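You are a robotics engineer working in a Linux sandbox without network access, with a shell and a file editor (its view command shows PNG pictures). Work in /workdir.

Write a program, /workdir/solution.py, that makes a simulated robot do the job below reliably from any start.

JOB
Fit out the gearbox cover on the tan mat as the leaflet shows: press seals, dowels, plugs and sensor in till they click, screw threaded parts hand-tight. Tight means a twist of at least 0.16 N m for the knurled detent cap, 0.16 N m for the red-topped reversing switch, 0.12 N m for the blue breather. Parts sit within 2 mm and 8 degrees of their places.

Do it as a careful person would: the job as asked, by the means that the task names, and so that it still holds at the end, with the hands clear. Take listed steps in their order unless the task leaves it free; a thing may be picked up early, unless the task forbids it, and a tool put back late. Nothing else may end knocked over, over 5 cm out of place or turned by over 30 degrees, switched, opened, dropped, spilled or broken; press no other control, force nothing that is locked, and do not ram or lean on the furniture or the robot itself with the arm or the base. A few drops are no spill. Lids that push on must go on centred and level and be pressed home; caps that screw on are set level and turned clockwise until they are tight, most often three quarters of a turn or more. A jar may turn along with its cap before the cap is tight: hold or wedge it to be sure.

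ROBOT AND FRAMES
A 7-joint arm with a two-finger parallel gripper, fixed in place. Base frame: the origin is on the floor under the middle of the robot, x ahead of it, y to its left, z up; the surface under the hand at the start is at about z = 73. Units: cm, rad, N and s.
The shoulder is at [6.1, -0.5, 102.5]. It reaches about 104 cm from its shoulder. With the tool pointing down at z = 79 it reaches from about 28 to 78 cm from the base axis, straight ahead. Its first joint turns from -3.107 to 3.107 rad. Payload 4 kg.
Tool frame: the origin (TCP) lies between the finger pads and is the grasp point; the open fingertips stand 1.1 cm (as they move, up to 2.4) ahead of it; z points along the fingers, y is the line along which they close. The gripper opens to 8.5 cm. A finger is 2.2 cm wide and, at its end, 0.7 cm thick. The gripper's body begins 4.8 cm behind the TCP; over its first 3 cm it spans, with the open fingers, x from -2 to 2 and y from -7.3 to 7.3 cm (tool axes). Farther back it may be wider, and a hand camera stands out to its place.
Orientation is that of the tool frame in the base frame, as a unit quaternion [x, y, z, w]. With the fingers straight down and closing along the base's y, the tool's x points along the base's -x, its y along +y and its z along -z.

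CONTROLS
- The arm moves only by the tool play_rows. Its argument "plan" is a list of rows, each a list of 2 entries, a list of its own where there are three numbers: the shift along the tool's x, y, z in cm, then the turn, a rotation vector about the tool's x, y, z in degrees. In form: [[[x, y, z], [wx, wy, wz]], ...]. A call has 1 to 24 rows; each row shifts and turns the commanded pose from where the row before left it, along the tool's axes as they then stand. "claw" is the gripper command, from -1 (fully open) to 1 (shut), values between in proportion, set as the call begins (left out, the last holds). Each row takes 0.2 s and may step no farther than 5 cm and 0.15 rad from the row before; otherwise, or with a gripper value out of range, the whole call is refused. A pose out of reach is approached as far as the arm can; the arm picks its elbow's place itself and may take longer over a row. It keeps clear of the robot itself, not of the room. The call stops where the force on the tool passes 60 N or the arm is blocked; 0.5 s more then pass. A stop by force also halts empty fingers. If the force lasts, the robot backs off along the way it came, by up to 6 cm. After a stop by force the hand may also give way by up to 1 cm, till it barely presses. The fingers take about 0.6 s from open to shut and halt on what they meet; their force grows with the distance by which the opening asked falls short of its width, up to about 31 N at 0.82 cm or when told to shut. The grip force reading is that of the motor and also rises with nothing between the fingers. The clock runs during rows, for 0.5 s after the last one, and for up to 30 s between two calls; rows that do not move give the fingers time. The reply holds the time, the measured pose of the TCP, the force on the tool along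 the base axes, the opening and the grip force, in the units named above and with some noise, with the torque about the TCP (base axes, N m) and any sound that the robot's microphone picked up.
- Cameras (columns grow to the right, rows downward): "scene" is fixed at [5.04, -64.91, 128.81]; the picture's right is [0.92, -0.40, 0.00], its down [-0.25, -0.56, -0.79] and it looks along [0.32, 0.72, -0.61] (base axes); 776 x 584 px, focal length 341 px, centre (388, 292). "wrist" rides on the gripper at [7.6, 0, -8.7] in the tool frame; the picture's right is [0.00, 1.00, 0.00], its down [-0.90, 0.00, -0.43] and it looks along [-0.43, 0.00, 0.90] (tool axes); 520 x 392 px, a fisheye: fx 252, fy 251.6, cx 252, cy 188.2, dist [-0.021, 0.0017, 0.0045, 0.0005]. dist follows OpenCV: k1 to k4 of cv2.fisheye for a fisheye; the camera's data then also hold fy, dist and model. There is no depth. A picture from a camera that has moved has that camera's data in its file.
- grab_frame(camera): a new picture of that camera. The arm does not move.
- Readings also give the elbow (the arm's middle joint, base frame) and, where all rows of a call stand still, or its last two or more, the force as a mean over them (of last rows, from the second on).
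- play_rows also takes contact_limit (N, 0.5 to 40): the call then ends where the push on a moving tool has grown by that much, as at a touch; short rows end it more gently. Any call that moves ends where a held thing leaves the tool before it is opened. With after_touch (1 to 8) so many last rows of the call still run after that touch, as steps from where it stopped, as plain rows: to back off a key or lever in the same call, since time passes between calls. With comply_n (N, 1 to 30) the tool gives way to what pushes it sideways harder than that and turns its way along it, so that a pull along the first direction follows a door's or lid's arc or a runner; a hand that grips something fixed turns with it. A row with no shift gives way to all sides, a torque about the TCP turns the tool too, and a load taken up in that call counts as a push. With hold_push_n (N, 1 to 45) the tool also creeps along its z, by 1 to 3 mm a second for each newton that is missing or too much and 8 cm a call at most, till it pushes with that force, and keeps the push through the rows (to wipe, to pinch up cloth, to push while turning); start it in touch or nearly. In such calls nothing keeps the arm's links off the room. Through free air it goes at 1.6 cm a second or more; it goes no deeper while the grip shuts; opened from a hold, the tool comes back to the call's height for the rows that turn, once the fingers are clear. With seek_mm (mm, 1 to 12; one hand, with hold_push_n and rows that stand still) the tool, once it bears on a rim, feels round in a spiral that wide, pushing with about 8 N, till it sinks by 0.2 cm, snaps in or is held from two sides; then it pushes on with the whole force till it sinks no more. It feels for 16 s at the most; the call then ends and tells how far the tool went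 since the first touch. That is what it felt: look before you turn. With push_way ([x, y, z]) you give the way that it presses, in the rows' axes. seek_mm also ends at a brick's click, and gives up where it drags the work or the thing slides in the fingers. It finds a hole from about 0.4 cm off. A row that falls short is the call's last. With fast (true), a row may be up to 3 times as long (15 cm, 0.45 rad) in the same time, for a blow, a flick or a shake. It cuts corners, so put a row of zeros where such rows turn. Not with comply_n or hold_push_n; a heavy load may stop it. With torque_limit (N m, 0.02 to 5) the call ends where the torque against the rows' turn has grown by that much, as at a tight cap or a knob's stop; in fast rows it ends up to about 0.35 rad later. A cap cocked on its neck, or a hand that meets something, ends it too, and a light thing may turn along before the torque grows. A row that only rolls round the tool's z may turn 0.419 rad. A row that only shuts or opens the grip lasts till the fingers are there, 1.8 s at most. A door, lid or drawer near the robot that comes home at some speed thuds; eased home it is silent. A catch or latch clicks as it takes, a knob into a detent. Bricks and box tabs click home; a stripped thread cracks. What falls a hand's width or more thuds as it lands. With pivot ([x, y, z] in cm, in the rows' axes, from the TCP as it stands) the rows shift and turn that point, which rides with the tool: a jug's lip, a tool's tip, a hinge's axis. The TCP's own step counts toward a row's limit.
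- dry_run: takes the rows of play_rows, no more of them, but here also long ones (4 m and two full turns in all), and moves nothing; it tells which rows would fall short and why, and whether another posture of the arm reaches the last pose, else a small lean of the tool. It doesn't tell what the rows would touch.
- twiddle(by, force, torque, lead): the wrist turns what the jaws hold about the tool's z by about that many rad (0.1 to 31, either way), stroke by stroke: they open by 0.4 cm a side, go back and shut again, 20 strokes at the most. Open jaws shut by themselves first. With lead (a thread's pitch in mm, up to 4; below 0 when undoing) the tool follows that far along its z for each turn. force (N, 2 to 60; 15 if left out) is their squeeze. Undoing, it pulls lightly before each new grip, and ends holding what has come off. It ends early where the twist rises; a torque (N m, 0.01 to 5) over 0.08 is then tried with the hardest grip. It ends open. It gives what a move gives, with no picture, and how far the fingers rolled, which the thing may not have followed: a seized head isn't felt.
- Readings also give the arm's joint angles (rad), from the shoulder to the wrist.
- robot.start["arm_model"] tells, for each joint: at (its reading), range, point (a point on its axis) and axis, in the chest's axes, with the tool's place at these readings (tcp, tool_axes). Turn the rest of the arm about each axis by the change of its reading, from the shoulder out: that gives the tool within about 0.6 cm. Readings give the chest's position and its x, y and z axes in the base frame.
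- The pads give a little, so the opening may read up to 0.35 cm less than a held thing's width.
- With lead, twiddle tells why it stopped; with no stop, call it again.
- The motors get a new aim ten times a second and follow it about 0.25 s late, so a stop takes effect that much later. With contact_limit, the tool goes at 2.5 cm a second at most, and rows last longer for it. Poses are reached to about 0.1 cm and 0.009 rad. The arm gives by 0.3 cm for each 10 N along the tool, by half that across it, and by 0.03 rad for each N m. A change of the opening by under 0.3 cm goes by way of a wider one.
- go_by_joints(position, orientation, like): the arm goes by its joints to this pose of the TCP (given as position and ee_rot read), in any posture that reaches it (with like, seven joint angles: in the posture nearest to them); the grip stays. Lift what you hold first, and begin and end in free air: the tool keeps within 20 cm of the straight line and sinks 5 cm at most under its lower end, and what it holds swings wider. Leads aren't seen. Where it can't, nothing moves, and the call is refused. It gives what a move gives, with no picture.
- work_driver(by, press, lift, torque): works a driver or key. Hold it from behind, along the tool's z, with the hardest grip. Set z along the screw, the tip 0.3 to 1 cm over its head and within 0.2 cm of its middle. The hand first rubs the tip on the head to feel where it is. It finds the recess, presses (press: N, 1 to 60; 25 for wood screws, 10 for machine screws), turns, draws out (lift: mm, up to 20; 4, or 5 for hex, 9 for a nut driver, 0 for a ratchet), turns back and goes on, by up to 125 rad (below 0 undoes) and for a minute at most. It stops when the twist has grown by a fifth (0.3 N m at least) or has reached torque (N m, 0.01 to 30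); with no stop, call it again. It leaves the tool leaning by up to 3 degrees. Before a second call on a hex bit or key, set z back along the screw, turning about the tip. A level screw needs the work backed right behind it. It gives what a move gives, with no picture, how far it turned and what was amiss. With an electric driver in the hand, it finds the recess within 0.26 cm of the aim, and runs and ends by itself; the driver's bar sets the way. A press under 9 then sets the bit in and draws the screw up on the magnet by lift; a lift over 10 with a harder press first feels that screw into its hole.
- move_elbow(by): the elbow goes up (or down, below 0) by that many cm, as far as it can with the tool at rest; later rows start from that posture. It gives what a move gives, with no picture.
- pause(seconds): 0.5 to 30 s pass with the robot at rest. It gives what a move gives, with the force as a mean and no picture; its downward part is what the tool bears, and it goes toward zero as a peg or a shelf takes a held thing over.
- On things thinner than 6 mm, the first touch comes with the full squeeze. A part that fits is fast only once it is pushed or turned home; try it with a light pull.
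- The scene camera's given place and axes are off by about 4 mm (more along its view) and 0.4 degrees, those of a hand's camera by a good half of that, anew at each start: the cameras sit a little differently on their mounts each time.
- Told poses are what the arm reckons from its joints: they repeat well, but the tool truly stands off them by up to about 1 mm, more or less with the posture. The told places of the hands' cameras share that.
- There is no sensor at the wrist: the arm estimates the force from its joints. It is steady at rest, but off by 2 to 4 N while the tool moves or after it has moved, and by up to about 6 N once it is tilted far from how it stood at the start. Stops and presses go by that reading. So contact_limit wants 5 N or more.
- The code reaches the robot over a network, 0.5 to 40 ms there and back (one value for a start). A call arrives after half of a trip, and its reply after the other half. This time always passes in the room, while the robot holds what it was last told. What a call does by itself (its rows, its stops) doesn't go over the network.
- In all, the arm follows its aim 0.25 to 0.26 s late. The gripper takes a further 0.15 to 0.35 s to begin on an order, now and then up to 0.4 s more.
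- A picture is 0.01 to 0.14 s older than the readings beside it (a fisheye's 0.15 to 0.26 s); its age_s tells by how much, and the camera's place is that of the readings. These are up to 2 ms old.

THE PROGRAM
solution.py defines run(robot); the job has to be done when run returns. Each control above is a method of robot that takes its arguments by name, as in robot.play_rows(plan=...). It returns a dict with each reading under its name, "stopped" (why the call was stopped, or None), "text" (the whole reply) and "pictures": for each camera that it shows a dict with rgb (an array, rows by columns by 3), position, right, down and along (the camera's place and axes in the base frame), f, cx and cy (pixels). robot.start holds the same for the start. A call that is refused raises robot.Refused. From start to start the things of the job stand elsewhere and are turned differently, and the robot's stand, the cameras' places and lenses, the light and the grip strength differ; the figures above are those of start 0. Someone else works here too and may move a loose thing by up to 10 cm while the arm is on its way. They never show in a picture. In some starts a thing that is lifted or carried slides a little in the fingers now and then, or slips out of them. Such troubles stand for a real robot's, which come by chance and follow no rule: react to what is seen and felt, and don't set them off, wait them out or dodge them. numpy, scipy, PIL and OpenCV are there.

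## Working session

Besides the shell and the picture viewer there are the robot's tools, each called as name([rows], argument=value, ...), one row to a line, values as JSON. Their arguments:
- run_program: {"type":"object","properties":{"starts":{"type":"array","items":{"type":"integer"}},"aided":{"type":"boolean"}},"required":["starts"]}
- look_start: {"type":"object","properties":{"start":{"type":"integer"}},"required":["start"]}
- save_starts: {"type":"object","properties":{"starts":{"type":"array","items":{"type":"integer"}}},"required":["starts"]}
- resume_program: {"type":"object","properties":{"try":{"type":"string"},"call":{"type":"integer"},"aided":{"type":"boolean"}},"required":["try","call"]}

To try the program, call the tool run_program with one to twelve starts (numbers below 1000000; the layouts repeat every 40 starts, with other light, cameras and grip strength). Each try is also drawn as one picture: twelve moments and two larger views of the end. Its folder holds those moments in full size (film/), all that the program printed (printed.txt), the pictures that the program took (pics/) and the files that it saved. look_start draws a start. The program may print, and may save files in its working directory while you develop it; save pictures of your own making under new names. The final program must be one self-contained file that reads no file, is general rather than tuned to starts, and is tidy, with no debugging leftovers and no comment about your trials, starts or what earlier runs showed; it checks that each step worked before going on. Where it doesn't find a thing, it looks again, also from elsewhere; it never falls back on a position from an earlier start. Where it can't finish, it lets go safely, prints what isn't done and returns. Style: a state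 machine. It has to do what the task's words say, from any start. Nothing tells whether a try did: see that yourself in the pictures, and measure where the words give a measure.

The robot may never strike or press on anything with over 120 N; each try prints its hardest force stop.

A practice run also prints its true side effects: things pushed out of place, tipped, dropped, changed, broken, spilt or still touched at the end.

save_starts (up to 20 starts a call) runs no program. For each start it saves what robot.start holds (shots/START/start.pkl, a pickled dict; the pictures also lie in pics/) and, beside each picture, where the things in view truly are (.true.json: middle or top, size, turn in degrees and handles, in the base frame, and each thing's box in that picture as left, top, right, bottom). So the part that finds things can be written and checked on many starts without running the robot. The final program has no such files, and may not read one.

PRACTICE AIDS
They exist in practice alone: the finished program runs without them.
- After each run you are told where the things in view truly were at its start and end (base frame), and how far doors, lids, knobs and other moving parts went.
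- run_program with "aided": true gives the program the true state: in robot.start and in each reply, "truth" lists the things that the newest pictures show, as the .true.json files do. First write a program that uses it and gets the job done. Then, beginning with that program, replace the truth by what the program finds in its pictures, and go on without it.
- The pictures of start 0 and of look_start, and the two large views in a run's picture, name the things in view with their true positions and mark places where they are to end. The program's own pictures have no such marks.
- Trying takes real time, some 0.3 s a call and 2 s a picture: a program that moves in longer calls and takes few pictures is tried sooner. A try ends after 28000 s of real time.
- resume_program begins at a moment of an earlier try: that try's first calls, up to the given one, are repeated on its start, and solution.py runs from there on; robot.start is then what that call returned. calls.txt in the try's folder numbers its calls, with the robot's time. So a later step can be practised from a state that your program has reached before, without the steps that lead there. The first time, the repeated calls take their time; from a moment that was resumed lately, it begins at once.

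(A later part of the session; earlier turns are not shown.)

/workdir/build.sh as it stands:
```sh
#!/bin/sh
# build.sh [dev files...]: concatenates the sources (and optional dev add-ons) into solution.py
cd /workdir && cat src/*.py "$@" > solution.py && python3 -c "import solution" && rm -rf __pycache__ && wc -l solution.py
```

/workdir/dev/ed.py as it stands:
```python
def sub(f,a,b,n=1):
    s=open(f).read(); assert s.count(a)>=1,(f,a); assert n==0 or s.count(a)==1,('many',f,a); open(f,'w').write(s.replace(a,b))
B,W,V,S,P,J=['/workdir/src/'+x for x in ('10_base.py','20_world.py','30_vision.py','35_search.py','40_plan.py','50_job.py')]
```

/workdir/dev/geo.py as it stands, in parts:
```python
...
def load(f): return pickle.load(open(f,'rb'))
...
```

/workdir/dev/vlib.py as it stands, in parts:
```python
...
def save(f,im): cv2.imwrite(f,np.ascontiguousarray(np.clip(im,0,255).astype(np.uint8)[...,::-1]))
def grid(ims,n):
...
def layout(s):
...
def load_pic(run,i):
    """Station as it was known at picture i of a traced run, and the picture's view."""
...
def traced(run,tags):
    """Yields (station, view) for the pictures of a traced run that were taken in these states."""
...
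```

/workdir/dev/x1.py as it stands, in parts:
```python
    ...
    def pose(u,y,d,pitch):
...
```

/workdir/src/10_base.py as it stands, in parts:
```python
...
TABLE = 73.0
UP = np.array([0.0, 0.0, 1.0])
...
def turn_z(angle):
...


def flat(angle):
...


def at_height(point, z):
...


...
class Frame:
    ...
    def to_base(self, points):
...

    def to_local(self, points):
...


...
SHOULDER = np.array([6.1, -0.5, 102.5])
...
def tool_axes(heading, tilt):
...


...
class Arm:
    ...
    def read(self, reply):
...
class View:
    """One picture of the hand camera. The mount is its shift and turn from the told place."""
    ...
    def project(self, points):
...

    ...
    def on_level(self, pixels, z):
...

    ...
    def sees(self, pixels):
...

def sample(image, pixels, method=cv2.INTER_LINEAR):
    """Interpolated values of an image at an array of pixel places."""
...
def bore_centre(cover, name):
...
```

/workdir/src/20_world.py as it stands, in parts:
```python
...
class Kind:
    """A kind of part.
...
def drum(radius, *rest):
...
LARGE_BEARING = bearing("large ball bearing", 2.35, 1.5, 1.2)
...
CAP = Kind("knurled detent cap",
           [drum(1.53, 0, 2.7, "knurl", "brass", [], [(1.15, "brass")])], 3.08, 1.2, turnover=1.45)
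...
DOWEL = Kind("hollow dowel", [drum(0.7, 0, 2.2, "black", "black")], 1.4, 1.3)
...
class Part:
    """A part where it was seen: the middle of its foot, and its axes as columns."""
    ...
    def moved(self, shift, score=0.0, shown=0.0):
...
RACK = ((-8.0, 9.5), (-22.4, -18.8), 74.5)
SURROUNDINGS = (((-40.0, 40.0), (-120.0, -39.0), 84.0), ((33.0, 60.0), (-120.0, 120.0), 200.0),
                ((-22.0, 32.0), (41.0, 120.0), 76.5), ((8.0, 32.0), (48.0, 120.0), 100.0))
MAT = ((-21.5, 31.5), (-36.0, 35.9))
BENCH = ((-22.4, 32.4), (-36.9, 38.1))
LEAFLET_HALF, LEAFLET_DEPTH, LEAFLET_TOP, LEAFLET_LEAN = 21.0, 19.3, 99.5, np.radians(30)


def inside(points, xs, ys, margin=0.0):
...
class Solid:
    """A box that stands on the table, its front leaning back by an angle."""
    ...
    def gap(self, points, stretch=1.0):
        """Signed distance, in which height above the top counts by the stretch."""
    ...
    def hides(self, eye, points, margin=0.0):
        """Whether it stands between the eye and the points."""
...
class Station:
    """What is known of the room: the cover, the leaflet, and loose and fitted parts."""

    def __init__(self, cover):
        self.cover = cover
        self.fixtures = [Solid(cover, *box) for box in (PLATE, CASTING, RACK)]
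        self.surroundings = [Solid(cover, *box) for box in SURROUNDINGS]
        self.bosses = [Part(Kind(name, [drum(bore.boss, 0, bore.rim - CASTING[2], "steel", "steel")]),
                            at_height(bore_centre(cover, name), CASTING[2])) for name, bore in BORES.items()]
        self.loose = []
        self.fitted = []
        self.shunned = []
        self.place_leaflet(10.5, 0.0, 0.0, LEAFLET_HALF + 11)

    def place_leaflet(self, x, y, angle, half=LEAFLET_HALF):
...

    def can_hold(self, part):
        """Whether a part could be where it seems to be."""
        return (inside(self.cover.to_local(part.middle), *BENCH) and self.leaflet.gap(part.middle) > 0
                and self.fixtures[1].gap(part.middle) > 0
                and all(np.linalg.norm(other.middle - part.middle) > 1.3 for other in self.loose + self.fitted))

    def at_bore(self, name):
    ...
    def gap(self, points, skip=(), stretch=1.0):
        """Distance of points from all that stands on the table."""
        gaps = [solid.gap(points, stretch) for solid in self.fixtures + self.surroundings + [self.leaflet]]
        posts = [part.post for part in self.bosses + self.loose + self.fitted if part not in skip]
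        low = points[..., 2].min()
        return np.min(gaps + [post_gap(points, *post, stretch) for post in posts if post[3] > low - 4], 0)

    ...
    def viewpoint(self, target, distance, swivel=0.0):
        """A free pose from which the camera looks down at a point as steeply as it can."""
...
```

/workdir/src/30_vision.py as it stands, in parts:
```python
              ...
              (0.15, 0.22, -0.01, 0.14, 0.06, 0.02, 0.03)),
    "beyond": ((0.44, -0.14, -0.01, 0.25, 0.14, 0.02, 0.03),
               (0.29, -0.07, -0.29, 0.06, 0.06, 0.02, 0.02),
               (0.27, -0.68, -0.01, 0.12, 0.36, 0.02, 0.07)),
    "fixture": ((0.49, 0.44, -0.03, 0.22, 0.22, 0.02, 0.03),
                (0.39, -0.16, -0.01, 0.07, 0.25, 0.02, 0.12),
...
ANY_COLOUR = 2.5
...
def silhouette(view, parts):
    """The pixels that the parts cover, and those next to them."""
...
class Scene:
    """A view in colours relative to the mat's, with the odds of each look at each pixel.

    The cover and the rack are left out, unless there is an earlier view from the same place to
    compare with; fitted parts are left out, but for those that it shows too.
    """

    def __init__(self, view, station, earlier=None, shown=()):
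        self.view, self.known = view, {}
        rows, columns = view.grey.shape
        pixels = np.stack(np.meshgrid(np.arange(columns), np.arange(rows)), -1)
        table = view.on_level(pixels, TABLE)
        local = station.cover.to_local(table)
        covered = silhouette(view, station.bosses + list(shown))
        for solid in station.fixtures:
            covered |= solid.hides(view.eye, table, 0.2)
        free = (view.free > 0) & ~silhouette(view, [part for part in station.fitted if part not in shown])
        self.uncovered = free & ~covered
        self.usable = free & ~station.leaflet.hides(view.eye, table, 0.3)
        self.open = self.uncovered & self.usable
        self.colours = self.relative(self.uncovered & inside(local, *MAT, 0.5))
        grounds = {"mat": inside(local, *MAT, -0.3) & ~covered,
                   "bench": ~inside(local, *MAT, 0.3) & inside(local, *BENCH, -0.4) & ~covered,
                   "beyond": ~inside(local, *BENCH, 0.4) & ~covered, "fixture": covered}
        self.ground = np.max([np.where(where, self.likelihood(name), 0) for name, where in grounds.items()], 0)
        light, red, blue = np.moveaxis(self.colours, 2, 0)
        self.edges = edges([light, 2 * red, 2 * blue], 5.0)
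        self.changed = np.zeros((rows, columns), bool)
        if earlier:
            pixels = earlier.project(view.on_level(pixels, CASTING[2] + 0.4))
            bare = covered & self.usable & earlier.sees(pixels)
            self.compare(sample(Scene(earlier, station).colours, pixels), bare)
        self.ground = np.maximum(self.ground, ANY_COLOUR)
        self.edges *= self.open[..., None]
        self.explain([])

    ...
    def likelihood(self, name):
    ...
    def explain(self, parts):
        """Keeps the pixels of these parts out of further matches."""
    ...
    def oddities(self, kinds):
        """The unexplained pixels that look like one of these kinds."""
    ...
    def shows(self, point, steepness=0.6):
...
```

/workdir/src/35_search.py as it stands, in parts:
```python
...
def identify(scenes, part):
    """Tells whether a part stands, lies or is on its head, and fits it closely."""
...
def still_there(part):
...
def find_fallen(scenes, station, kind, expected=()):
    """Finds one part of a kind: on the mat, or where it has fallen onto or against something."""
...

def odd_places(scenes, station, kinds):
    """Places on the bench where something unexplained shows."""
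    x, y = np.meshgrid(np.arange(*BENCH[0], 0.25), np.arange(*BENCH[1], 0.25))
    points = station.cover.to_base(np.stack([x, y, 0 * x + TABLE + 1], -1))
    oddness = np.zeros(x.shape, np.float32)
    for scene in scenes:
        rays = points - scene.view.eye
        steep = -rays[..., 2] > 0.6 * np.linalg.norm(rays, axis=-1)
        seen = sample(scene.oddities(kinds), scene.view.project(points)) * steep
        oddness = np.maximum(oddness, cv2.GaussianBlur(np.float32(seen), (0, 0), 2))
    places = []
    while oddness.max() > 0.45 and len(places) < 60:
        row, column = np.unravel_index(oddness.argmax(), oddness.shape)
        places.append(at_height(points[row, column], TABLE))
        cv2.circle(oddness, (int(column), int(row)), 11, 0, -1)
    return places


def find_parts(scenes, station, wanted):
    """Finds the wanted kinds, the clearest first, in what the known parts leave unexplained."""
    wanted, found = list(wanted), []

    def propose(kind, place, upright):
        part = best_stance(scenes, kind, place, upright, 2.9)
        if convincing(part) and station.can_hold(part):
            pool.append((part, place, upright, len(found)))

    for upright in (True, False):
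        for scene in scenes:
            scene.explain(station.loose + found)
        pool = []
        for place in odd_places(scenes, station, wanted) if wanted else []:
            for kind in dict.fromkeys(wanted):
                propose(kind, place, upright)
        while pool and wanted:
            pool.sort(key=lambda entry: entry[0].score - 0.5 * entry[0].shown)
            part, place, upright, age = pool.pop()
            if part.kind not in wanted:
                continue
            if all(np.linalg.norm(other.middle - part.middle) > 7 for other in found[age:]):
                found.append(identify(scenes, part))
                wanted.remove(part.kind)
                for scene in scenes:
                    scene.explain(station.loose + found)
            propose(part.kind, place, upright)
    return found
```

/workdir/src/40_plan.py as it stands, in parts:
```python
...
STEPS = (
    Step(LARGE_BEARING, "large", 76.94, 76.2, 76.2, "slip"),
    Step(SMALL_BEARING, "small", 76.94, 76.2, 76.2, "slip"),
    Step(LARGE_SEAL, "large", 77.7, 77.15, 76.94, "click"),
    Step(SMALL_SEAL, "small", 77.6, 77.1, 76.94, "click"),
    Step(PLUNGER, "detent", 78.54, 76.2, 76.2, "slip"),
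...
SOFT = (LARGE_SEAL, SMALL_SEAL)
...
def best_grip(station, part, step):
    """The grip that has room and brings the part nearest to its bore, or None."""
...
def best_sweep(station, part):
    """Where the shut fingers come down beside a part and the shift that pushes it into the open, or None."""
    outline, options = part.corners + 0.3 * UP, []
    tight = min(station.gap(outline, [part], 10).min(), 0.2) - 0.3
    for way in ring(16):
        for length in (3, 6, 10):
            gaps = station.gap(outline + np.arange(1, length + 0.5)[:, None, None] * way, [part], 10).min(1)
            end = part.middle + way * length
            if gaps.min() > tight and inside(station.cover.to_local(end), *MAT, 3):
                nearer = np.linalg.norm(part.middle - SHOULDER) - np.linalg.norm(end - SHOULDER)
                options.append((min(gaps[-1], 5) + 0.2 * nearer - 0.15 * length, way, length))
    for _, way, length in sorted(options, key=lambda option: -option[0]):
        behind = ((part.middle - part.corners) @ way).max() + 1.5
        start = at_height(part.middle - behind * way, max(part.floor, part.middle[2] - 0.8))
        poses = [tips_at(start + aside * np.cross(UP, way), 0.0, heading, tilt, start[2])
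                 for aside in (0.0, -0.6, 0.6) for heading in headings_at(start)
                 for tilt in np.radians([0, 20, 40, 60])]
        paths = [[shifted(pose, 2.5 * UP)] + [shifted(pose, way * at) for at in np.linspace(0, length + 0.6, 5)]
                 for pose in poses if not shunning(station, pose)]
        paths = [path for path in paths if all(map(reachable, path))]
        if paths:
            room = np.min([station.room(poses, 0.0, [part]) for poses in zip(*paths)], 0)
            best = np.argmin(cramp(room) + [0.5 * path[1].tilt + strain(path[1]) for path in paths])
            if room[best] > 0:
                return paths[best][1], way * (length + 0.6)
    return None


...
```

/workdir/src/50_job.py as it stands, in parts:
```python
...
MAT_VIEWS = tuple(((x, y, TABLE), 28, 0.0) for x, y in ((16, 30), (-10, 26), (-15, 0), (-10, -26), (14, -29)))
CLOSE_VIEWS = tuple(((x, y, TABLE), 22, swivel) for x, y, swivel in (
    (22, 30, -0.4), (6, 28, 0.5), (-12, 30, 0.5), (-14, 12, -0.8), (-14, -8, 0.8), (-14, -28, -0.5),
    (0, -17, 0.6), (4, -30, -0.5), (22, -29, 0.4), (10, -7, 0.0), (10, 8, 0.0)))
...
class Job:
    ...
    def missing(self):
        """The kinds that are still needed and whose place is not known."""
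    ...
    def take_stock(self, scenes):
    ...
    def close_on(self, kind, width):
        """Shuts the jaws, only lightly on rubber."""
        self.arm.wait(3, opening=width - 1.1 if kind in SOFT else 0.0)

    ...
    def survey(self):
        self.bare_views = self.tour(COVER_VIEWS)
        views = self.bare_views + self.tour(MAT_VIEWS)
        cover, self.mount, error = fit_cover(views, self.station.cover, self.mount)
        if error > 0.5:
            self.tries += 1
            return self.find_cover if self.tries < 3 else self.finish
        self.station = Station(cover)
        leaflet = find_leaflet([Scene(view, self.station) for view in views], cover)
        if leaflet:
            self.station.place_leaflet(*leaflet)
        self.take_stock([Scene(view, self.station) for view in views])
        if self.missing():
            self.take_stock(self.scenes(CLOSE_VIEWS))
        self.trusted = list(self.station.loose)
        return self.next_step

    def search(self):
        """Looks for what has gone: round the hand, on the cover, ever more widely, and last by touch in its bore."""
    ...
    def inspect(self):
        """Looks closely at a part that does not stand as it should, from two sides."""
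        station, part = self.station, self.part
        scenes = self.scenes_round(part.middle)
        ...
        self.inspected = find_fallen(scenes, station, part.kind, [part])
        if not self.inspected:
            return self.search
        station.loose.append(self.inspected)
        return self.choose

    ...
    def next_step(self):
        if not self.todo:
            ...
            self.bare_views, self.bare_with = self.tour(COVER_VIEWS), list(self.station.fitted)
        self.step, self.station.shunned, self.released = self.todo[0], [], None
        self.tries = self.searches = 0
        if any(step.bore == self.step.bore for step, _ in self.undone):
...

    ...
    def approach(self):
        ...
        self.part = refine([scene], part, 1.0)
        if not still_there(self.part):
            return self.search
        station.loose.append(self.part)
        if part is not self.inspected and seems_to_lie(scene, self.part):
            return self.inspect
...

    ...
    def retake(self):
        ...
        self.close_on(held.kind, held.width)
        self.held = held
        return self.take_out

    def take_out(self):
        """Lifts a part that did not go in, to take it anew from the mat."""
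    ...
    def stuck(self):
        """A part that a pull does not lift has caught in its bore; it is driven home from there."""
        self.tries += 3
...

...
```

```bash
cd /workdir && export OMP_NUM_THREADS=1 && cp -r src dev/src_021 && cat > /tmp/e.py <<'E'
exec(open('/workdir/dev/ed.py').read())
sub(W,'''SURROUNDINGS = (((-40.0, 40.0), (-120.0, -39.0), 84.0), ((33.0, 60.0), (-120.0, 120.0), 200.0),
                ((-22.0, 32.0), (41.0, 120.0), 76.5), ((8.0, 32.0), (48.0, 120.0), 100.0))
MAT = ((-21.5, 31.5), (-36.0, 35.9))
BENCH = ((-22.4, 32.4), (-36.9, 38.1))
''','''SURROUNDINGS = (((-40.0, 40.0), (-120.0, -39.0), 84.0), ((33.0, 60.0), (-120.0, 120.0), 200.0),
                ((9.0, 32.0), (50.0, 120.0), 100.0))
MAT = ((-21.5, 31.5), (-36.0, 35.9))
OTHER_MAT = ((-21.5, 31.5), (37.9, 120.0))
BENCH = ((-22.4, 32.4), (-36.9, 49.0))
''')
sub(W,'''    """What is known of the room: the cover, the leaflet, and loose and fitted parts."""
''','''    """What is known of the room: the cover, the leaflet, the other mat's kit, and loose and fitted parts.

    Shunned are the poses that have failed in this step, missed the parts that were not where they seemed.
    """
''')
sub(W,'''        self.loose = []
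        self.fitted = []
        self.shunned = []
        self.place_leaflet(10.5, 0.0, 0.0, LEAFLET_HALF + 11)
''','''        self.loose, self.fitted, self.shunned, self.missed = [], [], [], []
        self.place_leaflet(10.5, 0.0, 0.0, LEAFLET_HALF + 11)
        self.place_foreign([], OTHER_MAT[1][0] + 3)
''')
sub(W,'''    def can_hold(self, part):
        """Whether a part could be where it seems to be."""
        return (inside(self.cover.to_local(part.middle), *BENCH) and self.leaflet.gap(part.middle) > 0
                and self.fixtures[1].gap(part.middle) > 0
                and all(np.linalg.norm(other.middle - part.middle) > 1.3 for other in self.loose + self.fitted))
''','''    def place_foreign(self, things, known_to=BENCH[1][1]):
        """The other mat's things as far as they are known; the rest of it is kept clear of as a whole."""
        self.foreign = things
        self.unknown = Solid(self.cover, OTHER_MAT[0], (known_to, OTHER_MAT[1][1]), TABLE + 3.5)

    def can_hold(self, part):
        """Whether a part could be where it seems to be."""
        def kinds_there(others):
            return [other.kind for other in others if np.linalg.norm(other.middle - part.middle) < 1.3]

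        return (inside(self.cover.to_local(part.middle), *BENCH)
                and all(solid.gap(part.middle) > 0 for solid in (self.leaflet, self.fixtures[1], self.unknown))
                and not kinds_there(self.loose + self.fitted) and kinds_there(self.missed).count(part.kind) < 2)
''')
sub(W,'''        gaps = [solid.gap(points, stretch) for solid in self.fixtures + self.surroundings + [self.leaflet]]
        posts = [part.post for part in self.bosses + self.loose + self.fitted if part not in skip]
''','''        gaps = [solid.gap(points, stretch) for solid in self.fixtures + self.surroundings + [self.leaflet, self.unknown]]
        posts = [part.post for part in self.bosses + self.loose + self.fitted + self.foreign if part not in skip]
''')
sub(V,'''    "beyond": ((0.44, -0.14, -0.01, 0.25, 0.14, 0.02, 0.03),
               (0.29, -0.07, -0.29, 0.06, 0.06, 0.02, 0.02),
               (0.27, -0.68, -0.01, 0.12, 0.36, 0.02, 0.07)),
''','''    "other mat": ((0.60, -0.07, -0.30, 0.06, 0.06, 0.02, 0.02),
                  (0.32, -0.07, -0.27, 0.06, 0.08, 0.04, 0.02),
                  (0.08, -0.25, -0.28, 0.05, 0.12, 0.03, 0.02)),
    "beyond": ((0.44, -0.14, -0.01, 0.25, 0.14, 0.02, 0.03),
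               (0.29, -0.07, -0.29, 0.06, 0.06, 0.02, 0.02),
               (0.27, -0.68, -0.01, 0.12, 0.36, 0.02, 0.07)),
''')
sub(V,'''        free = (view.free > 0) & ~silhouette(view, [part for part in station.fitted if part not in shown])
''','''        left_out = station.foreign + [part for part in station.fitted if part not in shown]
        free = (view.free > 0) & ~silhouette(view, left_out)
''')
sub(V,'''        grounds = {"mat": inside(local, *MAT, -0.3) & ~covered,
                   "bench": ~inside(local, *MAT, 0.3) & inside(local, *BENCH, -0.4) & ~covered,
                   "beyond": ~inside(local, *BENCH, 0.4) & ~covered, "fixture": covered}
        self.ground = np.max([np.where(where, self.likelihood(name), 0) for name, where in grounds.items()], 0)
''','''        grounds = {"mat": inside(local, *MAT, -0.3), "other mat": inside(local, *OTHER_MAT, -0.4),
                   "bench": inside(local, *BENCH, -0.4) & ~inside(local, *MAT, 0.3) & ~inside(local, *OTHER_MAT, 0.5),
                   "beyond": ~inside(local, *BENCH, 0.4)}
        grounds = {"fixture": covered, **{name: where & ~covered for name, where in grounds.items()}}
        self.ground = np.max([np.where(where, self.likelihood(name), 0) for name, where in grounds.items()], 0)
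''')
sub(V,'''    compare with; fitted parts are left out, but for those that it shows too.''','''    compare with; so are foreign things, and fitted parts but for those that it shows too.''')
sub(S,'''def odd_places(scenes, station, kinds):
    """Places on the bench where something unexplained shows."""
''','''def oddness_map(scenes, station, kinds):
    """A grid of points over the bench, and how far something unexplained shows at each."""
''')
sub(S,'''cv2.GaussianBlur(np.float32(seen), (0, 0), 2))
    places = []
''','''cv2.GaussianBlur(np.float32(seen), (0, 0), 2))
    return points, oddness


def odd_places(scenes, station, kinds):
    points, oddness = oddness_map(scenes, station, kinds)
    places = []
''')
sub(S,'''def find_parts(scenes, station, wanted):''','''def find_foreign(scenes, station):
    """What stands on the other mat and is none of the parts, as round posts."""
    for scene in scenes:
        scene.explain(station.loose)
    points, oddness = oddness_map(scenes, station, (LARGE_BEARING, DOWEL, CAP))
    count, blobs = cv2.connectedComponents(np.uint8((oddness > 0.3) & (station.unknown.gap(points) < 0.5)))
    circles = (cv2.minEnclosingCircle(np.float32(points[blobs == blob][:, :2])) for blob in range(1, count))
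    return [Part(Kind("foreign thing", [drum(radius, 0, 3.0, "steel", "steel")]), at_height(middle, TABLE))
            for middle, radius in circles if radius > 0.6]


def find_parts(scenes, station, wanted):''')
sub(S,'''                found.append(identify(scenes, part))
                wanted.remove(part.kind)
''','''                part = identify(scenes, part)
                if not station.can_hold(part):
                    continue
                found.append(part)
                wanted.remove(part.kind)
''')
sub(P,"inside(station.cover.to_local(end), *MAT, 3)","inside(station.cover.to_local(end), *BENCH, 4)")
sub(J,'''        self.take_stock([Scene(view, self.station) for view in views])
        if self.missing():
''','''        scenes = [Scene(view, self.station) for view in views]
        self.take_stock(scenes)
        self.station.place_foreign(find_foreign(scenes, self.station))
        if self.missing():
''')
sub(J,'''        if not self.inspected:
            return self.search
''','''        if not self.inspected:
            station.missed.append(part)
            return self.search
''')
sub(J,'''        if not still_there(self.part):
            return self.search
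''','''        if not still_there(self.part):
            station.missed.append(part)
            return self.search
''')
sub(J,'''        self.step, self.station.shunned, self.released = self.todo[0], [], None
''','''        self.step, self.released = self.todo[0], None
        self.station.shunned, self.station.missed = [], []
''')
sub(J,"opening=width - 1.1 if kind in SOFT","opening=width - 1.3 if kind in SOFT")
sub(J,'''        self.held = held
        return self.take_out
''','''        self.held = held
        over_bearing = held.kind in SOFT and arm.opening > held.width - 0.55
        return self.stuck if over_bearing else self.take_out
''')
sub(J,'''"""A part that a pull does not lift has caught in its bore; it is driven home from there."""''','''"""A part that has caught in its bore or on its bearing is driven home from there."""''')
E
python /tmp/e.py && cat > dev/ev_foreign.py <<'E'
exec(open('/workdir/dev/vlib.py').read())
cv2.setNumThreads(1)
from multiprocessing import Pool
def one(r):
    L=list(traced(r,('survey',)))[:10]; st=L[0][0]; st.loose=[]
    SS=[Scene(v,st) for s,v in L]; t0=time.process_time(); st.loose=F=find_parts(SS,st,[t.kind for t in STEPS])
    G=find_foreign(SS,st)
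    return f"{r.split('/')[-1]} {len(F)} {time.process_time()-t0:.0f}s minq {min(p.score/max(p.shown,1) for p in F):.2f} "+' '.join(f'{p.kind.name[-8:]} {p.axes[2,2]:.2f}' for p in F if not p.standing)+' '+' '.join('(%.1f %.1f r%.1f)'%(*st.cover.to_local(g.foot)[:2],g.post[2]) for g in G)
with Pool(2) as P: print('\n'.join(P.map(one,sorted(sum((glob.glob('/workdir/runs/'+a) for a in sys.argv[1:]),[])),1)))
E
time python dev/ev_foreign.py '021_*' '019_*'
```

```text
019_start124 15 23s minq 1.63  plunger -0.12 (6.2 43.5 r1.5) (-2.5 44.5 r2.0)
019_start133 15 23s minq 1.36  (-2.5 44.4 r2.0) (6.3 43.5 r1.5)
019_start134 15 24s minq 1.68  (6.2 43.5 r1.5) (-2.6 44.5 r2.0)
019_start138 15 26s minq 1.41  (6.3 43.5 r1.5) (-2.5 44.5 r2.0)
019_start139 15 27s minq 1.60 breather 0.34 (6.4 43.6 r1.5) (-2.5 44.5 r2.0)
019_start142 15 28s minq 1.51 breather -1.00 (6.2 43.5 r1.5) (-2.6 44.4 r2.0)
019_start149 15 31s minq 1.24  (6.3 43.5 r1.5) (-2.5 44.4 r2.0)
019_start151 15 30s minq 1.45  (-2.6 44.3 r2.1) (6.3 43.5 r1.6)
019_start152 15 29s minq 1.81  (6.3 43.3 r1.6) (-2.5 44.5 r2.0)
019_start154 15 27s minq 1.82  (6.3 43.6 r1.6) (-2.5 44.5 r2.0)
019_start155 15 25s minq 1.75  (6.3 43.4 r1.5) (-2.5 44.4 r2.0)
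019_start156 15 28s minq 0.60  (6.3 43.4 r1.5) (-2.5 44.4 r2.0)
021_start200 15 21s minq 1.39  (6.4 43.5 r1.5) (-2.5 44.4 r2.0)
021_start201 15 25s minq 1.41  (6.3 43.5 r1.5) (-3.2 44.5 r1.9)
021_start202 15 24s minq 1.27  (-2.4 44.4 r2.0) (6.3 43.4 r1.5)
021_start203 15 22s minq 0.97  (6.3 43.5 r1.5) (-2.5 44.5 r2.0)
021_start205 15 23s minq 1.28  (6.4 43.4 r1.5) (-2.6 44.5 r2.0)
021_start206 15 24s minq 1.64  (6.3 43.5 r1.5) (-2.5 44.5 r2.0)
021_start207 15 20s minq 1.46  (6.5 43.5 r1.6) (-2.4 44.5 r2.0)
021_start208 15 25s minq 1.64  (6.3 43.6 r1.6) (-2.3 44.5 r2.0)
021_start209 15 28s minq 1.58  (6.4 43.5 r1.4) (-2.7 44.4 r2.1)
021_start210 15 28s minq 1.17  (6.3 43.5 r1.5) (-2.5 44.4 r2.0)
021_start228 15 26s minq 1.35 breather 0.34 (6.3 43.5 r1.6) (-2.5 44.5 r2.0)
021_start237 15 28s minq 1.41  (6.3 43.5 r1.5) (-2.6 44.4 r2.0)
real	5m52.751s
user	11m5.577s
sys	0m2.700s
```

```bash
cd /workdir && export OMP_NUM_THREADS=1 && cat > /tmp/a.py <<'E'
exec(open('/workdir/dev/vlib.py').read())
ims=[]
for r in sorted(glob.glob('runs/021_*'))[::2]:
    L=list(traced(r,('survey',)))[:10]; st=L[0][0]; st.loose=[]
    SS=[Scene(v,st) for s,v in L]
    for kinds in ((LARGE_BEARING,DOWEL,CAP),KINDS):
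        p,o=oddness_map(SS,st,kinds); ims.append(np.dstack([o[-60:]]*3)*255)
    for s in SS: s.oddities=lambda k,s=s: np.float32(s.ground<3.5)*s.unexplained*s.open
    p,o=oddness_map(SS,st,kinds); ims.append(np.dstack([o[-60:]]*3)*255)
for im in ims: im[0]=im[:,0]=(255,0,0)
save('/tmp/o.png',cv2.resize(grid(ims,3),None,fx=2,fy=2))
E
python /tmp/a.py
```

```text
(no output)
```

View /tmp/o.png

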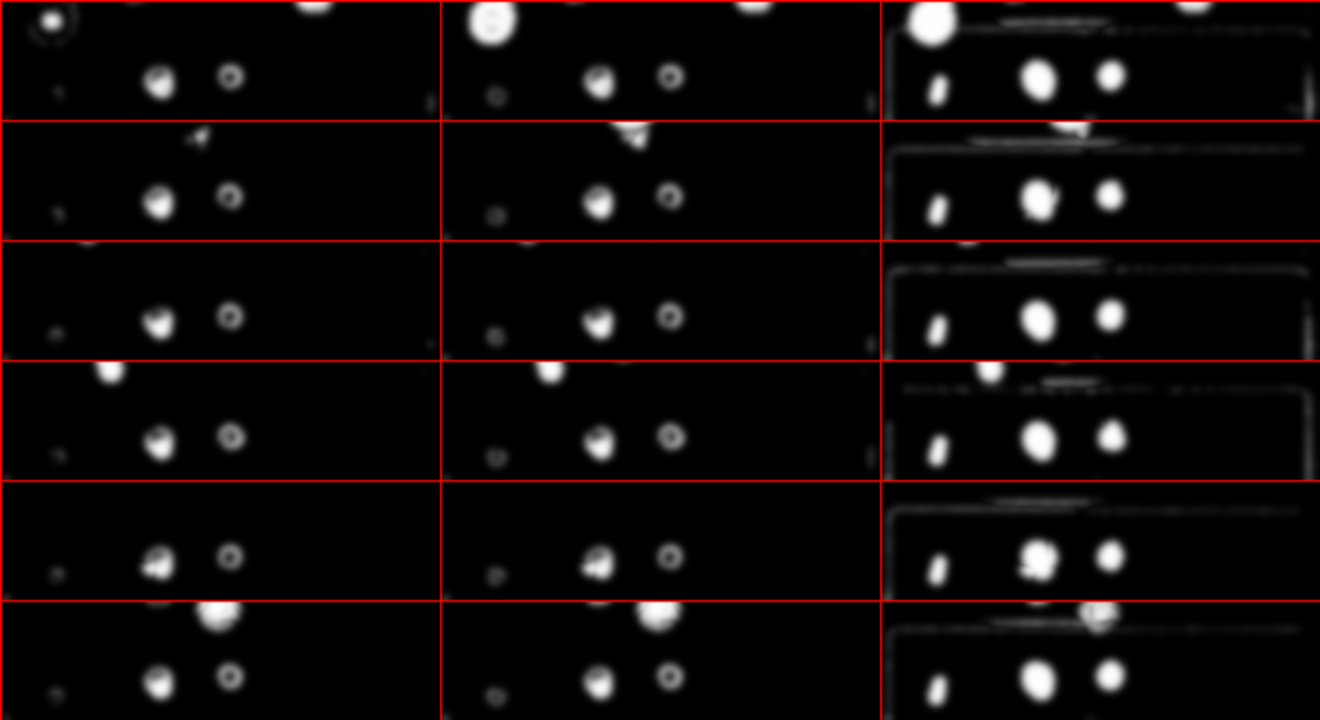

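```bash
cd /workdir && export OMP_NUM_THREADS=1 && cat > /tmp/e.py <<'E'
exec(open('/workdir/dev/ed.py').read())
s=open(S).read()
a=s.index('def oddness_map'); b=s.index('def find_parts')
s=s[:a]+'''def bench_map(scenes, station, masks):
    """A grid of points over the bench, and how far the pictures' masks cover each of them."""
    x, y = np.meshgrid(np.arange(*BENCH[0], 0.25), np.arange(*BENCH[1], 0.25))
    points = station.cover.to_base(np.stack([x, y, 0 * x + TABLE + 1], -1))
    covered = np.zeros(x.shape, np.float32)
    for scene, mask in zip(scenes, masks):
        rays = points - scene.view.eye
        steep = -rays[..., 2] > 0.6 * np.linalg.norm(rays, axis=-1)
        seen = sample(mask, scene.view.project(points)) * steep
        covered = np.maximum(covered, cv2.GaussianBlur(np.float32(seen), (0, 0), 2))
    return points, covered


def odd_places(scenes, station, kinds):
    """Places on the bench where something unexplained shows."""
    points, oddness = bench_map(scenes, station, [scene.oddities(kinds) for scene in scenes])
    places = []
    while oddness.max() > 0.45 and len(places) < 60:
        row, column = np.unravel_index(oddness.argmax(), oddness.shape)
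        places.append(at_height(points[row, column], TABLE))
        cv2.circle(oddness, (int(column), int(row)), 11, 0, -1)
    return places


def find_foreign(scenes, station):
    """What stands on the other mat and is none of the parts, as round posts."""
    for scene in scenes:
        scene.explain(station.loose)
    masks = [scene.unexplained * scene.open * (scene.ground < ANY_COLOUR + 1) for scene in scenes]
    points, oddness = bench_map(scenes, station, masks)
    count, blobs = cv2.connectedComponents(np.uint8((oddness > 0.6) & (station.unknown.gap(points) < -0.5)))
    circles = (cv2.minEnclosingCircle(np.float32(points[blobs == blob][:, :2])) for blob in range(1, count))
    return [Part(Kind("foreign thing", [drum(radius, 0, 3.0, "steel", "steel")]), at_height(middle, TABLE))
            for middle, radius in circles if radius > 0.6]


'''+s[b:]
open(S,'w').write(s)
E
python /tmp/e.py && cat > /tmp/a.py <<'E'
exec(open('/workdir/dev/vlib.py').read())
for r in sorted(glob.glob('runs/021_*')):
    L=list(traced(r,('survey','approach')))[:11]; st=L[10][0]
    SS=[Scene(v,st) for s,v in L[:10]]
    G=find_foreign(SS,st); print(r[-3:],' '.join('(%.1f %.1f r%.1f)'%(*st.cover.to_local(g.foot)[:2],g.post[2]) for g in G))
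    if r.endswith('206'):
        G6=G
run='021_start206'
st,_=load_pic(run,12); st.place_foreign(G6)
d=pickle.load(open(f'/workdir/runs/{run}/data.pkl','rb'))
V=[load_pic(run,i)[1] for i in range(24)]
sc=[Scene(v,st) for v in V[12:14]]+[Scene(v,st,b) for v,b in zip(V[14:19],V[1:6])]
t=time.time(); p=find_fallen(sc,st,LARGE_BEARING); print(time.time()-t,p and (p.middle,p.score,p.shown,p.standing))
st.loose.append(p); g=best_grip(st,p,STEPS[0]); print(g)
st.loose.remove(p)
sc=[Scene(v,st) for v in V[19:24]]+sc[2:]
p=find_fallen(sc,st,LARGE_BEARING); print(p and (p.middle,p.score,p.shown,p.standing))
E
python /tmp/a.py
```

```text
200 (-2.6 44.0 r2.3) (6.3 43.5 r1.6) (-15.4 45.2 r1.5)
201 (-2.9 44.0 r2.4) (6.2 43.5 r1.5) (-15.3 45.2 r1.4)
202 (-2.6 44.0 r2.3) (6.3 43.4 r1.5) (-15.4 45.2 r1.5)
203 (-2.6 44.0 r2.3) (6.3 43.4 r1.7) (-15.4 45.2 r1.5)
205 (-2.5 44.0 r2.3) (6.4 43.4 r1.6) (-15.4 45.2 r1.5)
206 (6.5 43.5 r1.6) (-2.6 44.1 r2.2) (-15.3 45.2 r1.4)
207 (6.5 43.5 r1.6) (-2.8 44.2 r2.2) (-15.3 45.3 r1.5)
208 (-2.5 44.0 r2.3) (6.3 43.5 r1.6) (-15.0 45.4 r1.5)
209 (-2.7 44.0 r2.3) (6.3 43.6 r1.5) (-15.4 45.2 r1.5)
210 (-2.5 44.0 r2.3) (6.3 43.6 r1.6) (-15.4 45.2 r1.5)
228 (6.2 43.4 r1.6) (-2.8 44.1 r2.3) (-15.4 45.2 r1.5)
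237 (-2.8 44.0 r2.3) (6.3 43.5 r1.5) (-15.4 45.2 r1.5)
9.822628021240234 (array([24.68691583, 37.2061921 , 73.75      ]), 5925.91845703125, 4377.22265625, np.True_)
Grip(cost=np.float64(5.551115123125783e-17), pose=Pose(point=array([24.68691583, 37.2061921 , 75.88521849]), heading=np.float64(1.1128121082641633), tilt=np.float64(0.0)), opening=6.2, width=4.7, part=<__main__.Part object at 0x7fbee1c48520>, final=True)
(array([24.73204219, 37.18549848, 73.75      ]), 1384.0369873046875, 1194.0179443359375, np.True_)
```

```bash
cd /workdir && export OMP_NUM_THREADS=1 && cat dev/ev_plan.py | head -40; cat > /tmp/a.py <<'E'
import re,glob,pickle,numpy as np
n=0
for f in sorted(glob.glob('runs/01[1-9]_*/log.txt')+glob.glob('runs/021_*/log.txt')):
    txt=open(f).read()
    if 'DROP' in txt: continue
    try: d=pickle.load(open(f.replace('log.txt','data.pkl'),'rb'))
    except Exception: continue
    first=next((x for x in d['D'] if x['tag'] not in('survey','find_cover')),None)
    if not first: continue
    n+=1; cx,cy,a=d['cover']; R=np.array([[np.cos(a),np.sin(a)],[-np.sin(a),np.cos(a)]]); loc=lambda p:R@(np.array(p[:2])-[cx,cy])
    for blk in txt.split('\nnext_step')[1:]:
        m=re.search(r'\n(?:choose|approach) (.*?)/',blk)
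        if not m: continue
        blk=re.split(r'\n(?:carry|set_down|lost|sweep|drag)',blk)[0]
        ps=re.findall(r'  part \[(.*?)\]',blk)
        if not ps or '\nsearch' not in blk: continue
        p=np.array(ps[-1].split(),float); olds=[f0 for nm,f0,ax in first['loose'] if nm==m[1]]
        if not olds: continue
        o=min(olds,key=lambda q:np.linalg.norm(q-p)); 
        if np.linalg.norm((o-p)[:2])>1.2: print(f.split('/')[1],m[1][:14],loc(o).round(1),'->',loc(p).round(1),round(np.linalg.norm((o-p)[:2]),1),'r',round(np.hypot(p[0]-6.1,p[1])))
print(n)
E
python /tmp/a.py
```

```text
exec(open('/workdir/dev/vlib.py').read())
import json
from multiprocessing import Pool
def one(s):
    st=layout(s)
    if st is None: return f'{s} no cover'
    a=st.cover.angle
    out=[]; n=0; t0=time.time()
    for step in STEPS:
        c=[p for p in st.loose if p.kind is step.kind]
        if c:
            part=c[0]
            for it in range(5):
                g=best_grip(st,part,step)
                if g is None: out.append(f'  NO GRIP {step.kind.name} {st.cover.to_local(part.foot).round(1)}'); st.loose.remove(part); break
                room=st.room([g.pose,backed(g.pose,2),backed(g.pose,4)],g.opening,[part]).min()
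                if room<0.6 or not part.standing: out.append(f'  {step.kind.name} {st.cover.to_local(part.foot).round(1)} room {room:.2f} play {g.opening-g.width:.1f} w {g.width} sw {np.degrees(g.pose.heading-bearing_of(part.foot)):.0f} tilt {np.degrees(g.pose.tilt):.0f} skew {np.degrees(wrap(azimuth(g.part.axes[:,1])-azimuth(part.axes[:,1]))):.0f}')
                st.loose.remove(part); h=Held(g.part,g.pose,g.width); pl=placing(st,h,step)
                if pl:
                    r=st.room([pl],step.kind.width+.7,st.at_bore(step.bore))[0]
                    if r<0.4 or abs(pl.tilt)>0.16: out.append(f'  place {step.kind.name} {step.bore} room {r:.2f} tilt {np.degrees(pl.tilt):.0f}')
                    break
                rp=resting_place(st,h,part.foot); n+=1
                if rp is None: out.append('  NO REST'); break
                was=part; part=h.at(rp); r=st.room([rp],step.kind.width+1.2)[0]
                if r<0.6 or not was.standing: out.append(f'  rest {step.kind.name} {st.cover.to_local(part.foot).round(1)} room {r:.2f} tilt {np.degrees(rp.tilt):.0f} axis {part.axes[:,2].round(2)}')
                if abs(part.axes[2,2])<0.7: part=resting(part.kind,at_height(part.middle,TABLE),Rotation.from_euler('ZYZ',[azimuth(part.axes[:,2]),np.pi/2-part.kind.rests[-1],0]).as_matrix())
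                st.loose.append(part)
            else: out.append(f'  LOOP {step.kind.name} {step.bore}'); st.loose.remove(part)
        st.fitted.append(Part(step.kind,at_height(bore_centre(st.cover,step.bore),step.seat),turn_z(a+np.pi)))
    return '\n'.join([f'{s}: regrasps {n} {time.time()-t0:.0f}s']+out)
with Pool(2) as P:
    for o in P.imap(one,[int(a) for a in sys.argv[1:]] or range(40)): print(o,flush=True)
011_start13 yellow port pl [-11.4  12.8] -> [ 1.4 17. ] 13.5 r 65
011_start33 large ball bea [ 6.9 20.7] -> [ 8.9 27.8] 7.4 r 74
011_start39 knurled detent [ 2.4 23.7] -> [ 0.1 18. ] 6.1 r 54
012_start10 yellow port pl [ 8.  25.1] -> [ 0.7 21.8] 8.0 r 65
017_start10 knurled detent [ 1.5 21.8] -> [ 6.3 19.3] 5.4 r 70
017_start19 small ball bea [ 13.  -31.6] -> [ 15.9 -27.2] 5.2 r 91
017_start51 knurled detent [-13.1  21.2] -> [-16.3  12.4] 9.3 r 32
017_start64 blue breather [  1.6 -33.9] -> [ 10.1 -34.4] 8.5 r 80
017_start67 black speed se [-18.8  11.3] -> [-15.6   4.7] 7.4 r 38
019_start139 large ball bea [17.2 28.9] -> [23.6 33.7] 8.0 r 82
019_start142 blue breather [-15.   -8.2] -> [-20.3  -8.2] 5.3 r 44
019_start155 large ball bea [ 4.5 25.9] -> [ 5.8 34.6] 8.8 r 67
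019_start156 large ball bea [15.3 36.1] -> [21.8 31. ] 8.3 r 87
021_start200 green detent s [-16. -34.] -> [ -9.6 -30.2] 7.4 r 67
021_start210 small ball bea [-13.7 -24.4] -> [-11.1 -31.8] 7.9 r 67
49
```

```bash
cd /workdir && export OMP_NUM_THREADS=1 && cat > dev/ev_moves.py <<'E'
"""Random moves of the part that is next: is there a grip or a sweep, and do the search's views show it?"""
exec(open('/workdir/dev/vlib.py').read()); exec(open('/workdir/src/50_job.py').read())
from multiprocessing import Pool
pic=pickle.load(open('/workdir/runs/021_start200/data.pkl','rb'))['D'][0]['pic']
def fake(pose):
    ax=tool_axes(pose.heading,pose.tilt); p=dict(pic); p['position']=pose.point+ax@[7.6,0,-8.7]
    p['right'],p['down'],p['along']=ax@[0,1,0],ax@[-0.9,0,-0.435],ax@[-0.435,0,0.9]
    return View(p,types.SimpleNamespace(point=pose.point,axes=ax,opening=8.5,pose=pose),np.zeros(6))
def views(st,sights): return [fake(p) for p in (st.viewpoint(st.cover.to_base(q),*r) for q,*r in sights) if p]
def seen(st,V,part):
    n=0
    for v in V:
        ray=part.middle-v.eye; c=part.corners
        if -ray[2]<0.62*np.linalg.norm(ray): continue
        tb=v.on_level(v.project(c),TABLE)
        ok=v.sees(v.project(c))&~st.leaflet.hides(v.eye,tb,0.3)&~np.any([s.hides(v.eye,tb,0.2) for s in st.fixtures],0)
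        n+=ok.mean()>0.6
    return n
def one(s):
    st=layout(s); rng=np.random.default_rng(s); out=[]; n=0
    if st is None: return 0,[]
    st.place_foreign([Part(Kind('f',[drum(r,0,3.0,'steel','steel')]),st.cover.to_base([x,y,TABLE])) for x,y,r in ((-2.6,44,2.3),(6.3,43.5,1.6),(-15.4,45.2,1.5))])
    V=views(st,MAT_VIEWS+CLOSE_VIEWS)
    for step in STEPS:
        c=[p for p in st.loose if p.kind is step.kind]
        if c:
            part=c[0]; st.loose.remove(part)
            for _ in range(N):
                for _ in range(30):
                    p=part.moved(rng.uniform(5,10)*flat(rng.uniform(0,6.3))); loc=st.cover.to_local(p.corners)
                    if st.gap(p.corners+0.05*UP,stretch=30).min()>0.4 and inside(loc,(-22.4,32.4),(-36.9,49)).all(): break
                else: continue
                n+=1; st.loose.append(p); g=best_grip(st,p,step); w=None if g else best_sweep(st,p); k=seen(st,V,p)
                if not g or not k: out.append(f"{s} {step.kind.name[-14:]} {st.cover.to_local(p.middle)[:2].round(1)} r{np.hypot(*(p.middle-SHOULDER)[:2]):.0f} {'grip' if g else 'sweep' if w else 'NONE'} views {k}")
                st.loose.remove(p)
        st.fitted.append(Part(step.kind,at_height(bore_centre(st.cover,step.bore),step.seat),turn_z(st.cover.angle+np.pi)))
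    return n,out
N=int(sys.argv[1])
with Pool(2) as Q: R=Q.map(one,range(40),1)
print(sum(n for n,_ in R)); print('\n'.join(l for _,o in R for l in o))
E
time timeout 570 python dev/ev_moves.py 3
```

```text
1569
22 k speed sensor [ 25.4 -28.4] r92 sweep views 3
24 versing switch [ 27.8 -22.9] r87 NONE views 3
32 k speed sensor [ 20.5 -23. ] r83 NONE views 3
35 versing switch [ 15.5 -23.4] r83 sweep views 4
real	5m27.301s
user	9m56.666s
sys	0m0.986s
```

```bash
cd /workdir && ./build.sh dev/trace.py && awk 'length>120{print FILENAME": "FNR}' src/*.py
```

```text
1991 solution.py
src/20_world.py: 234
```

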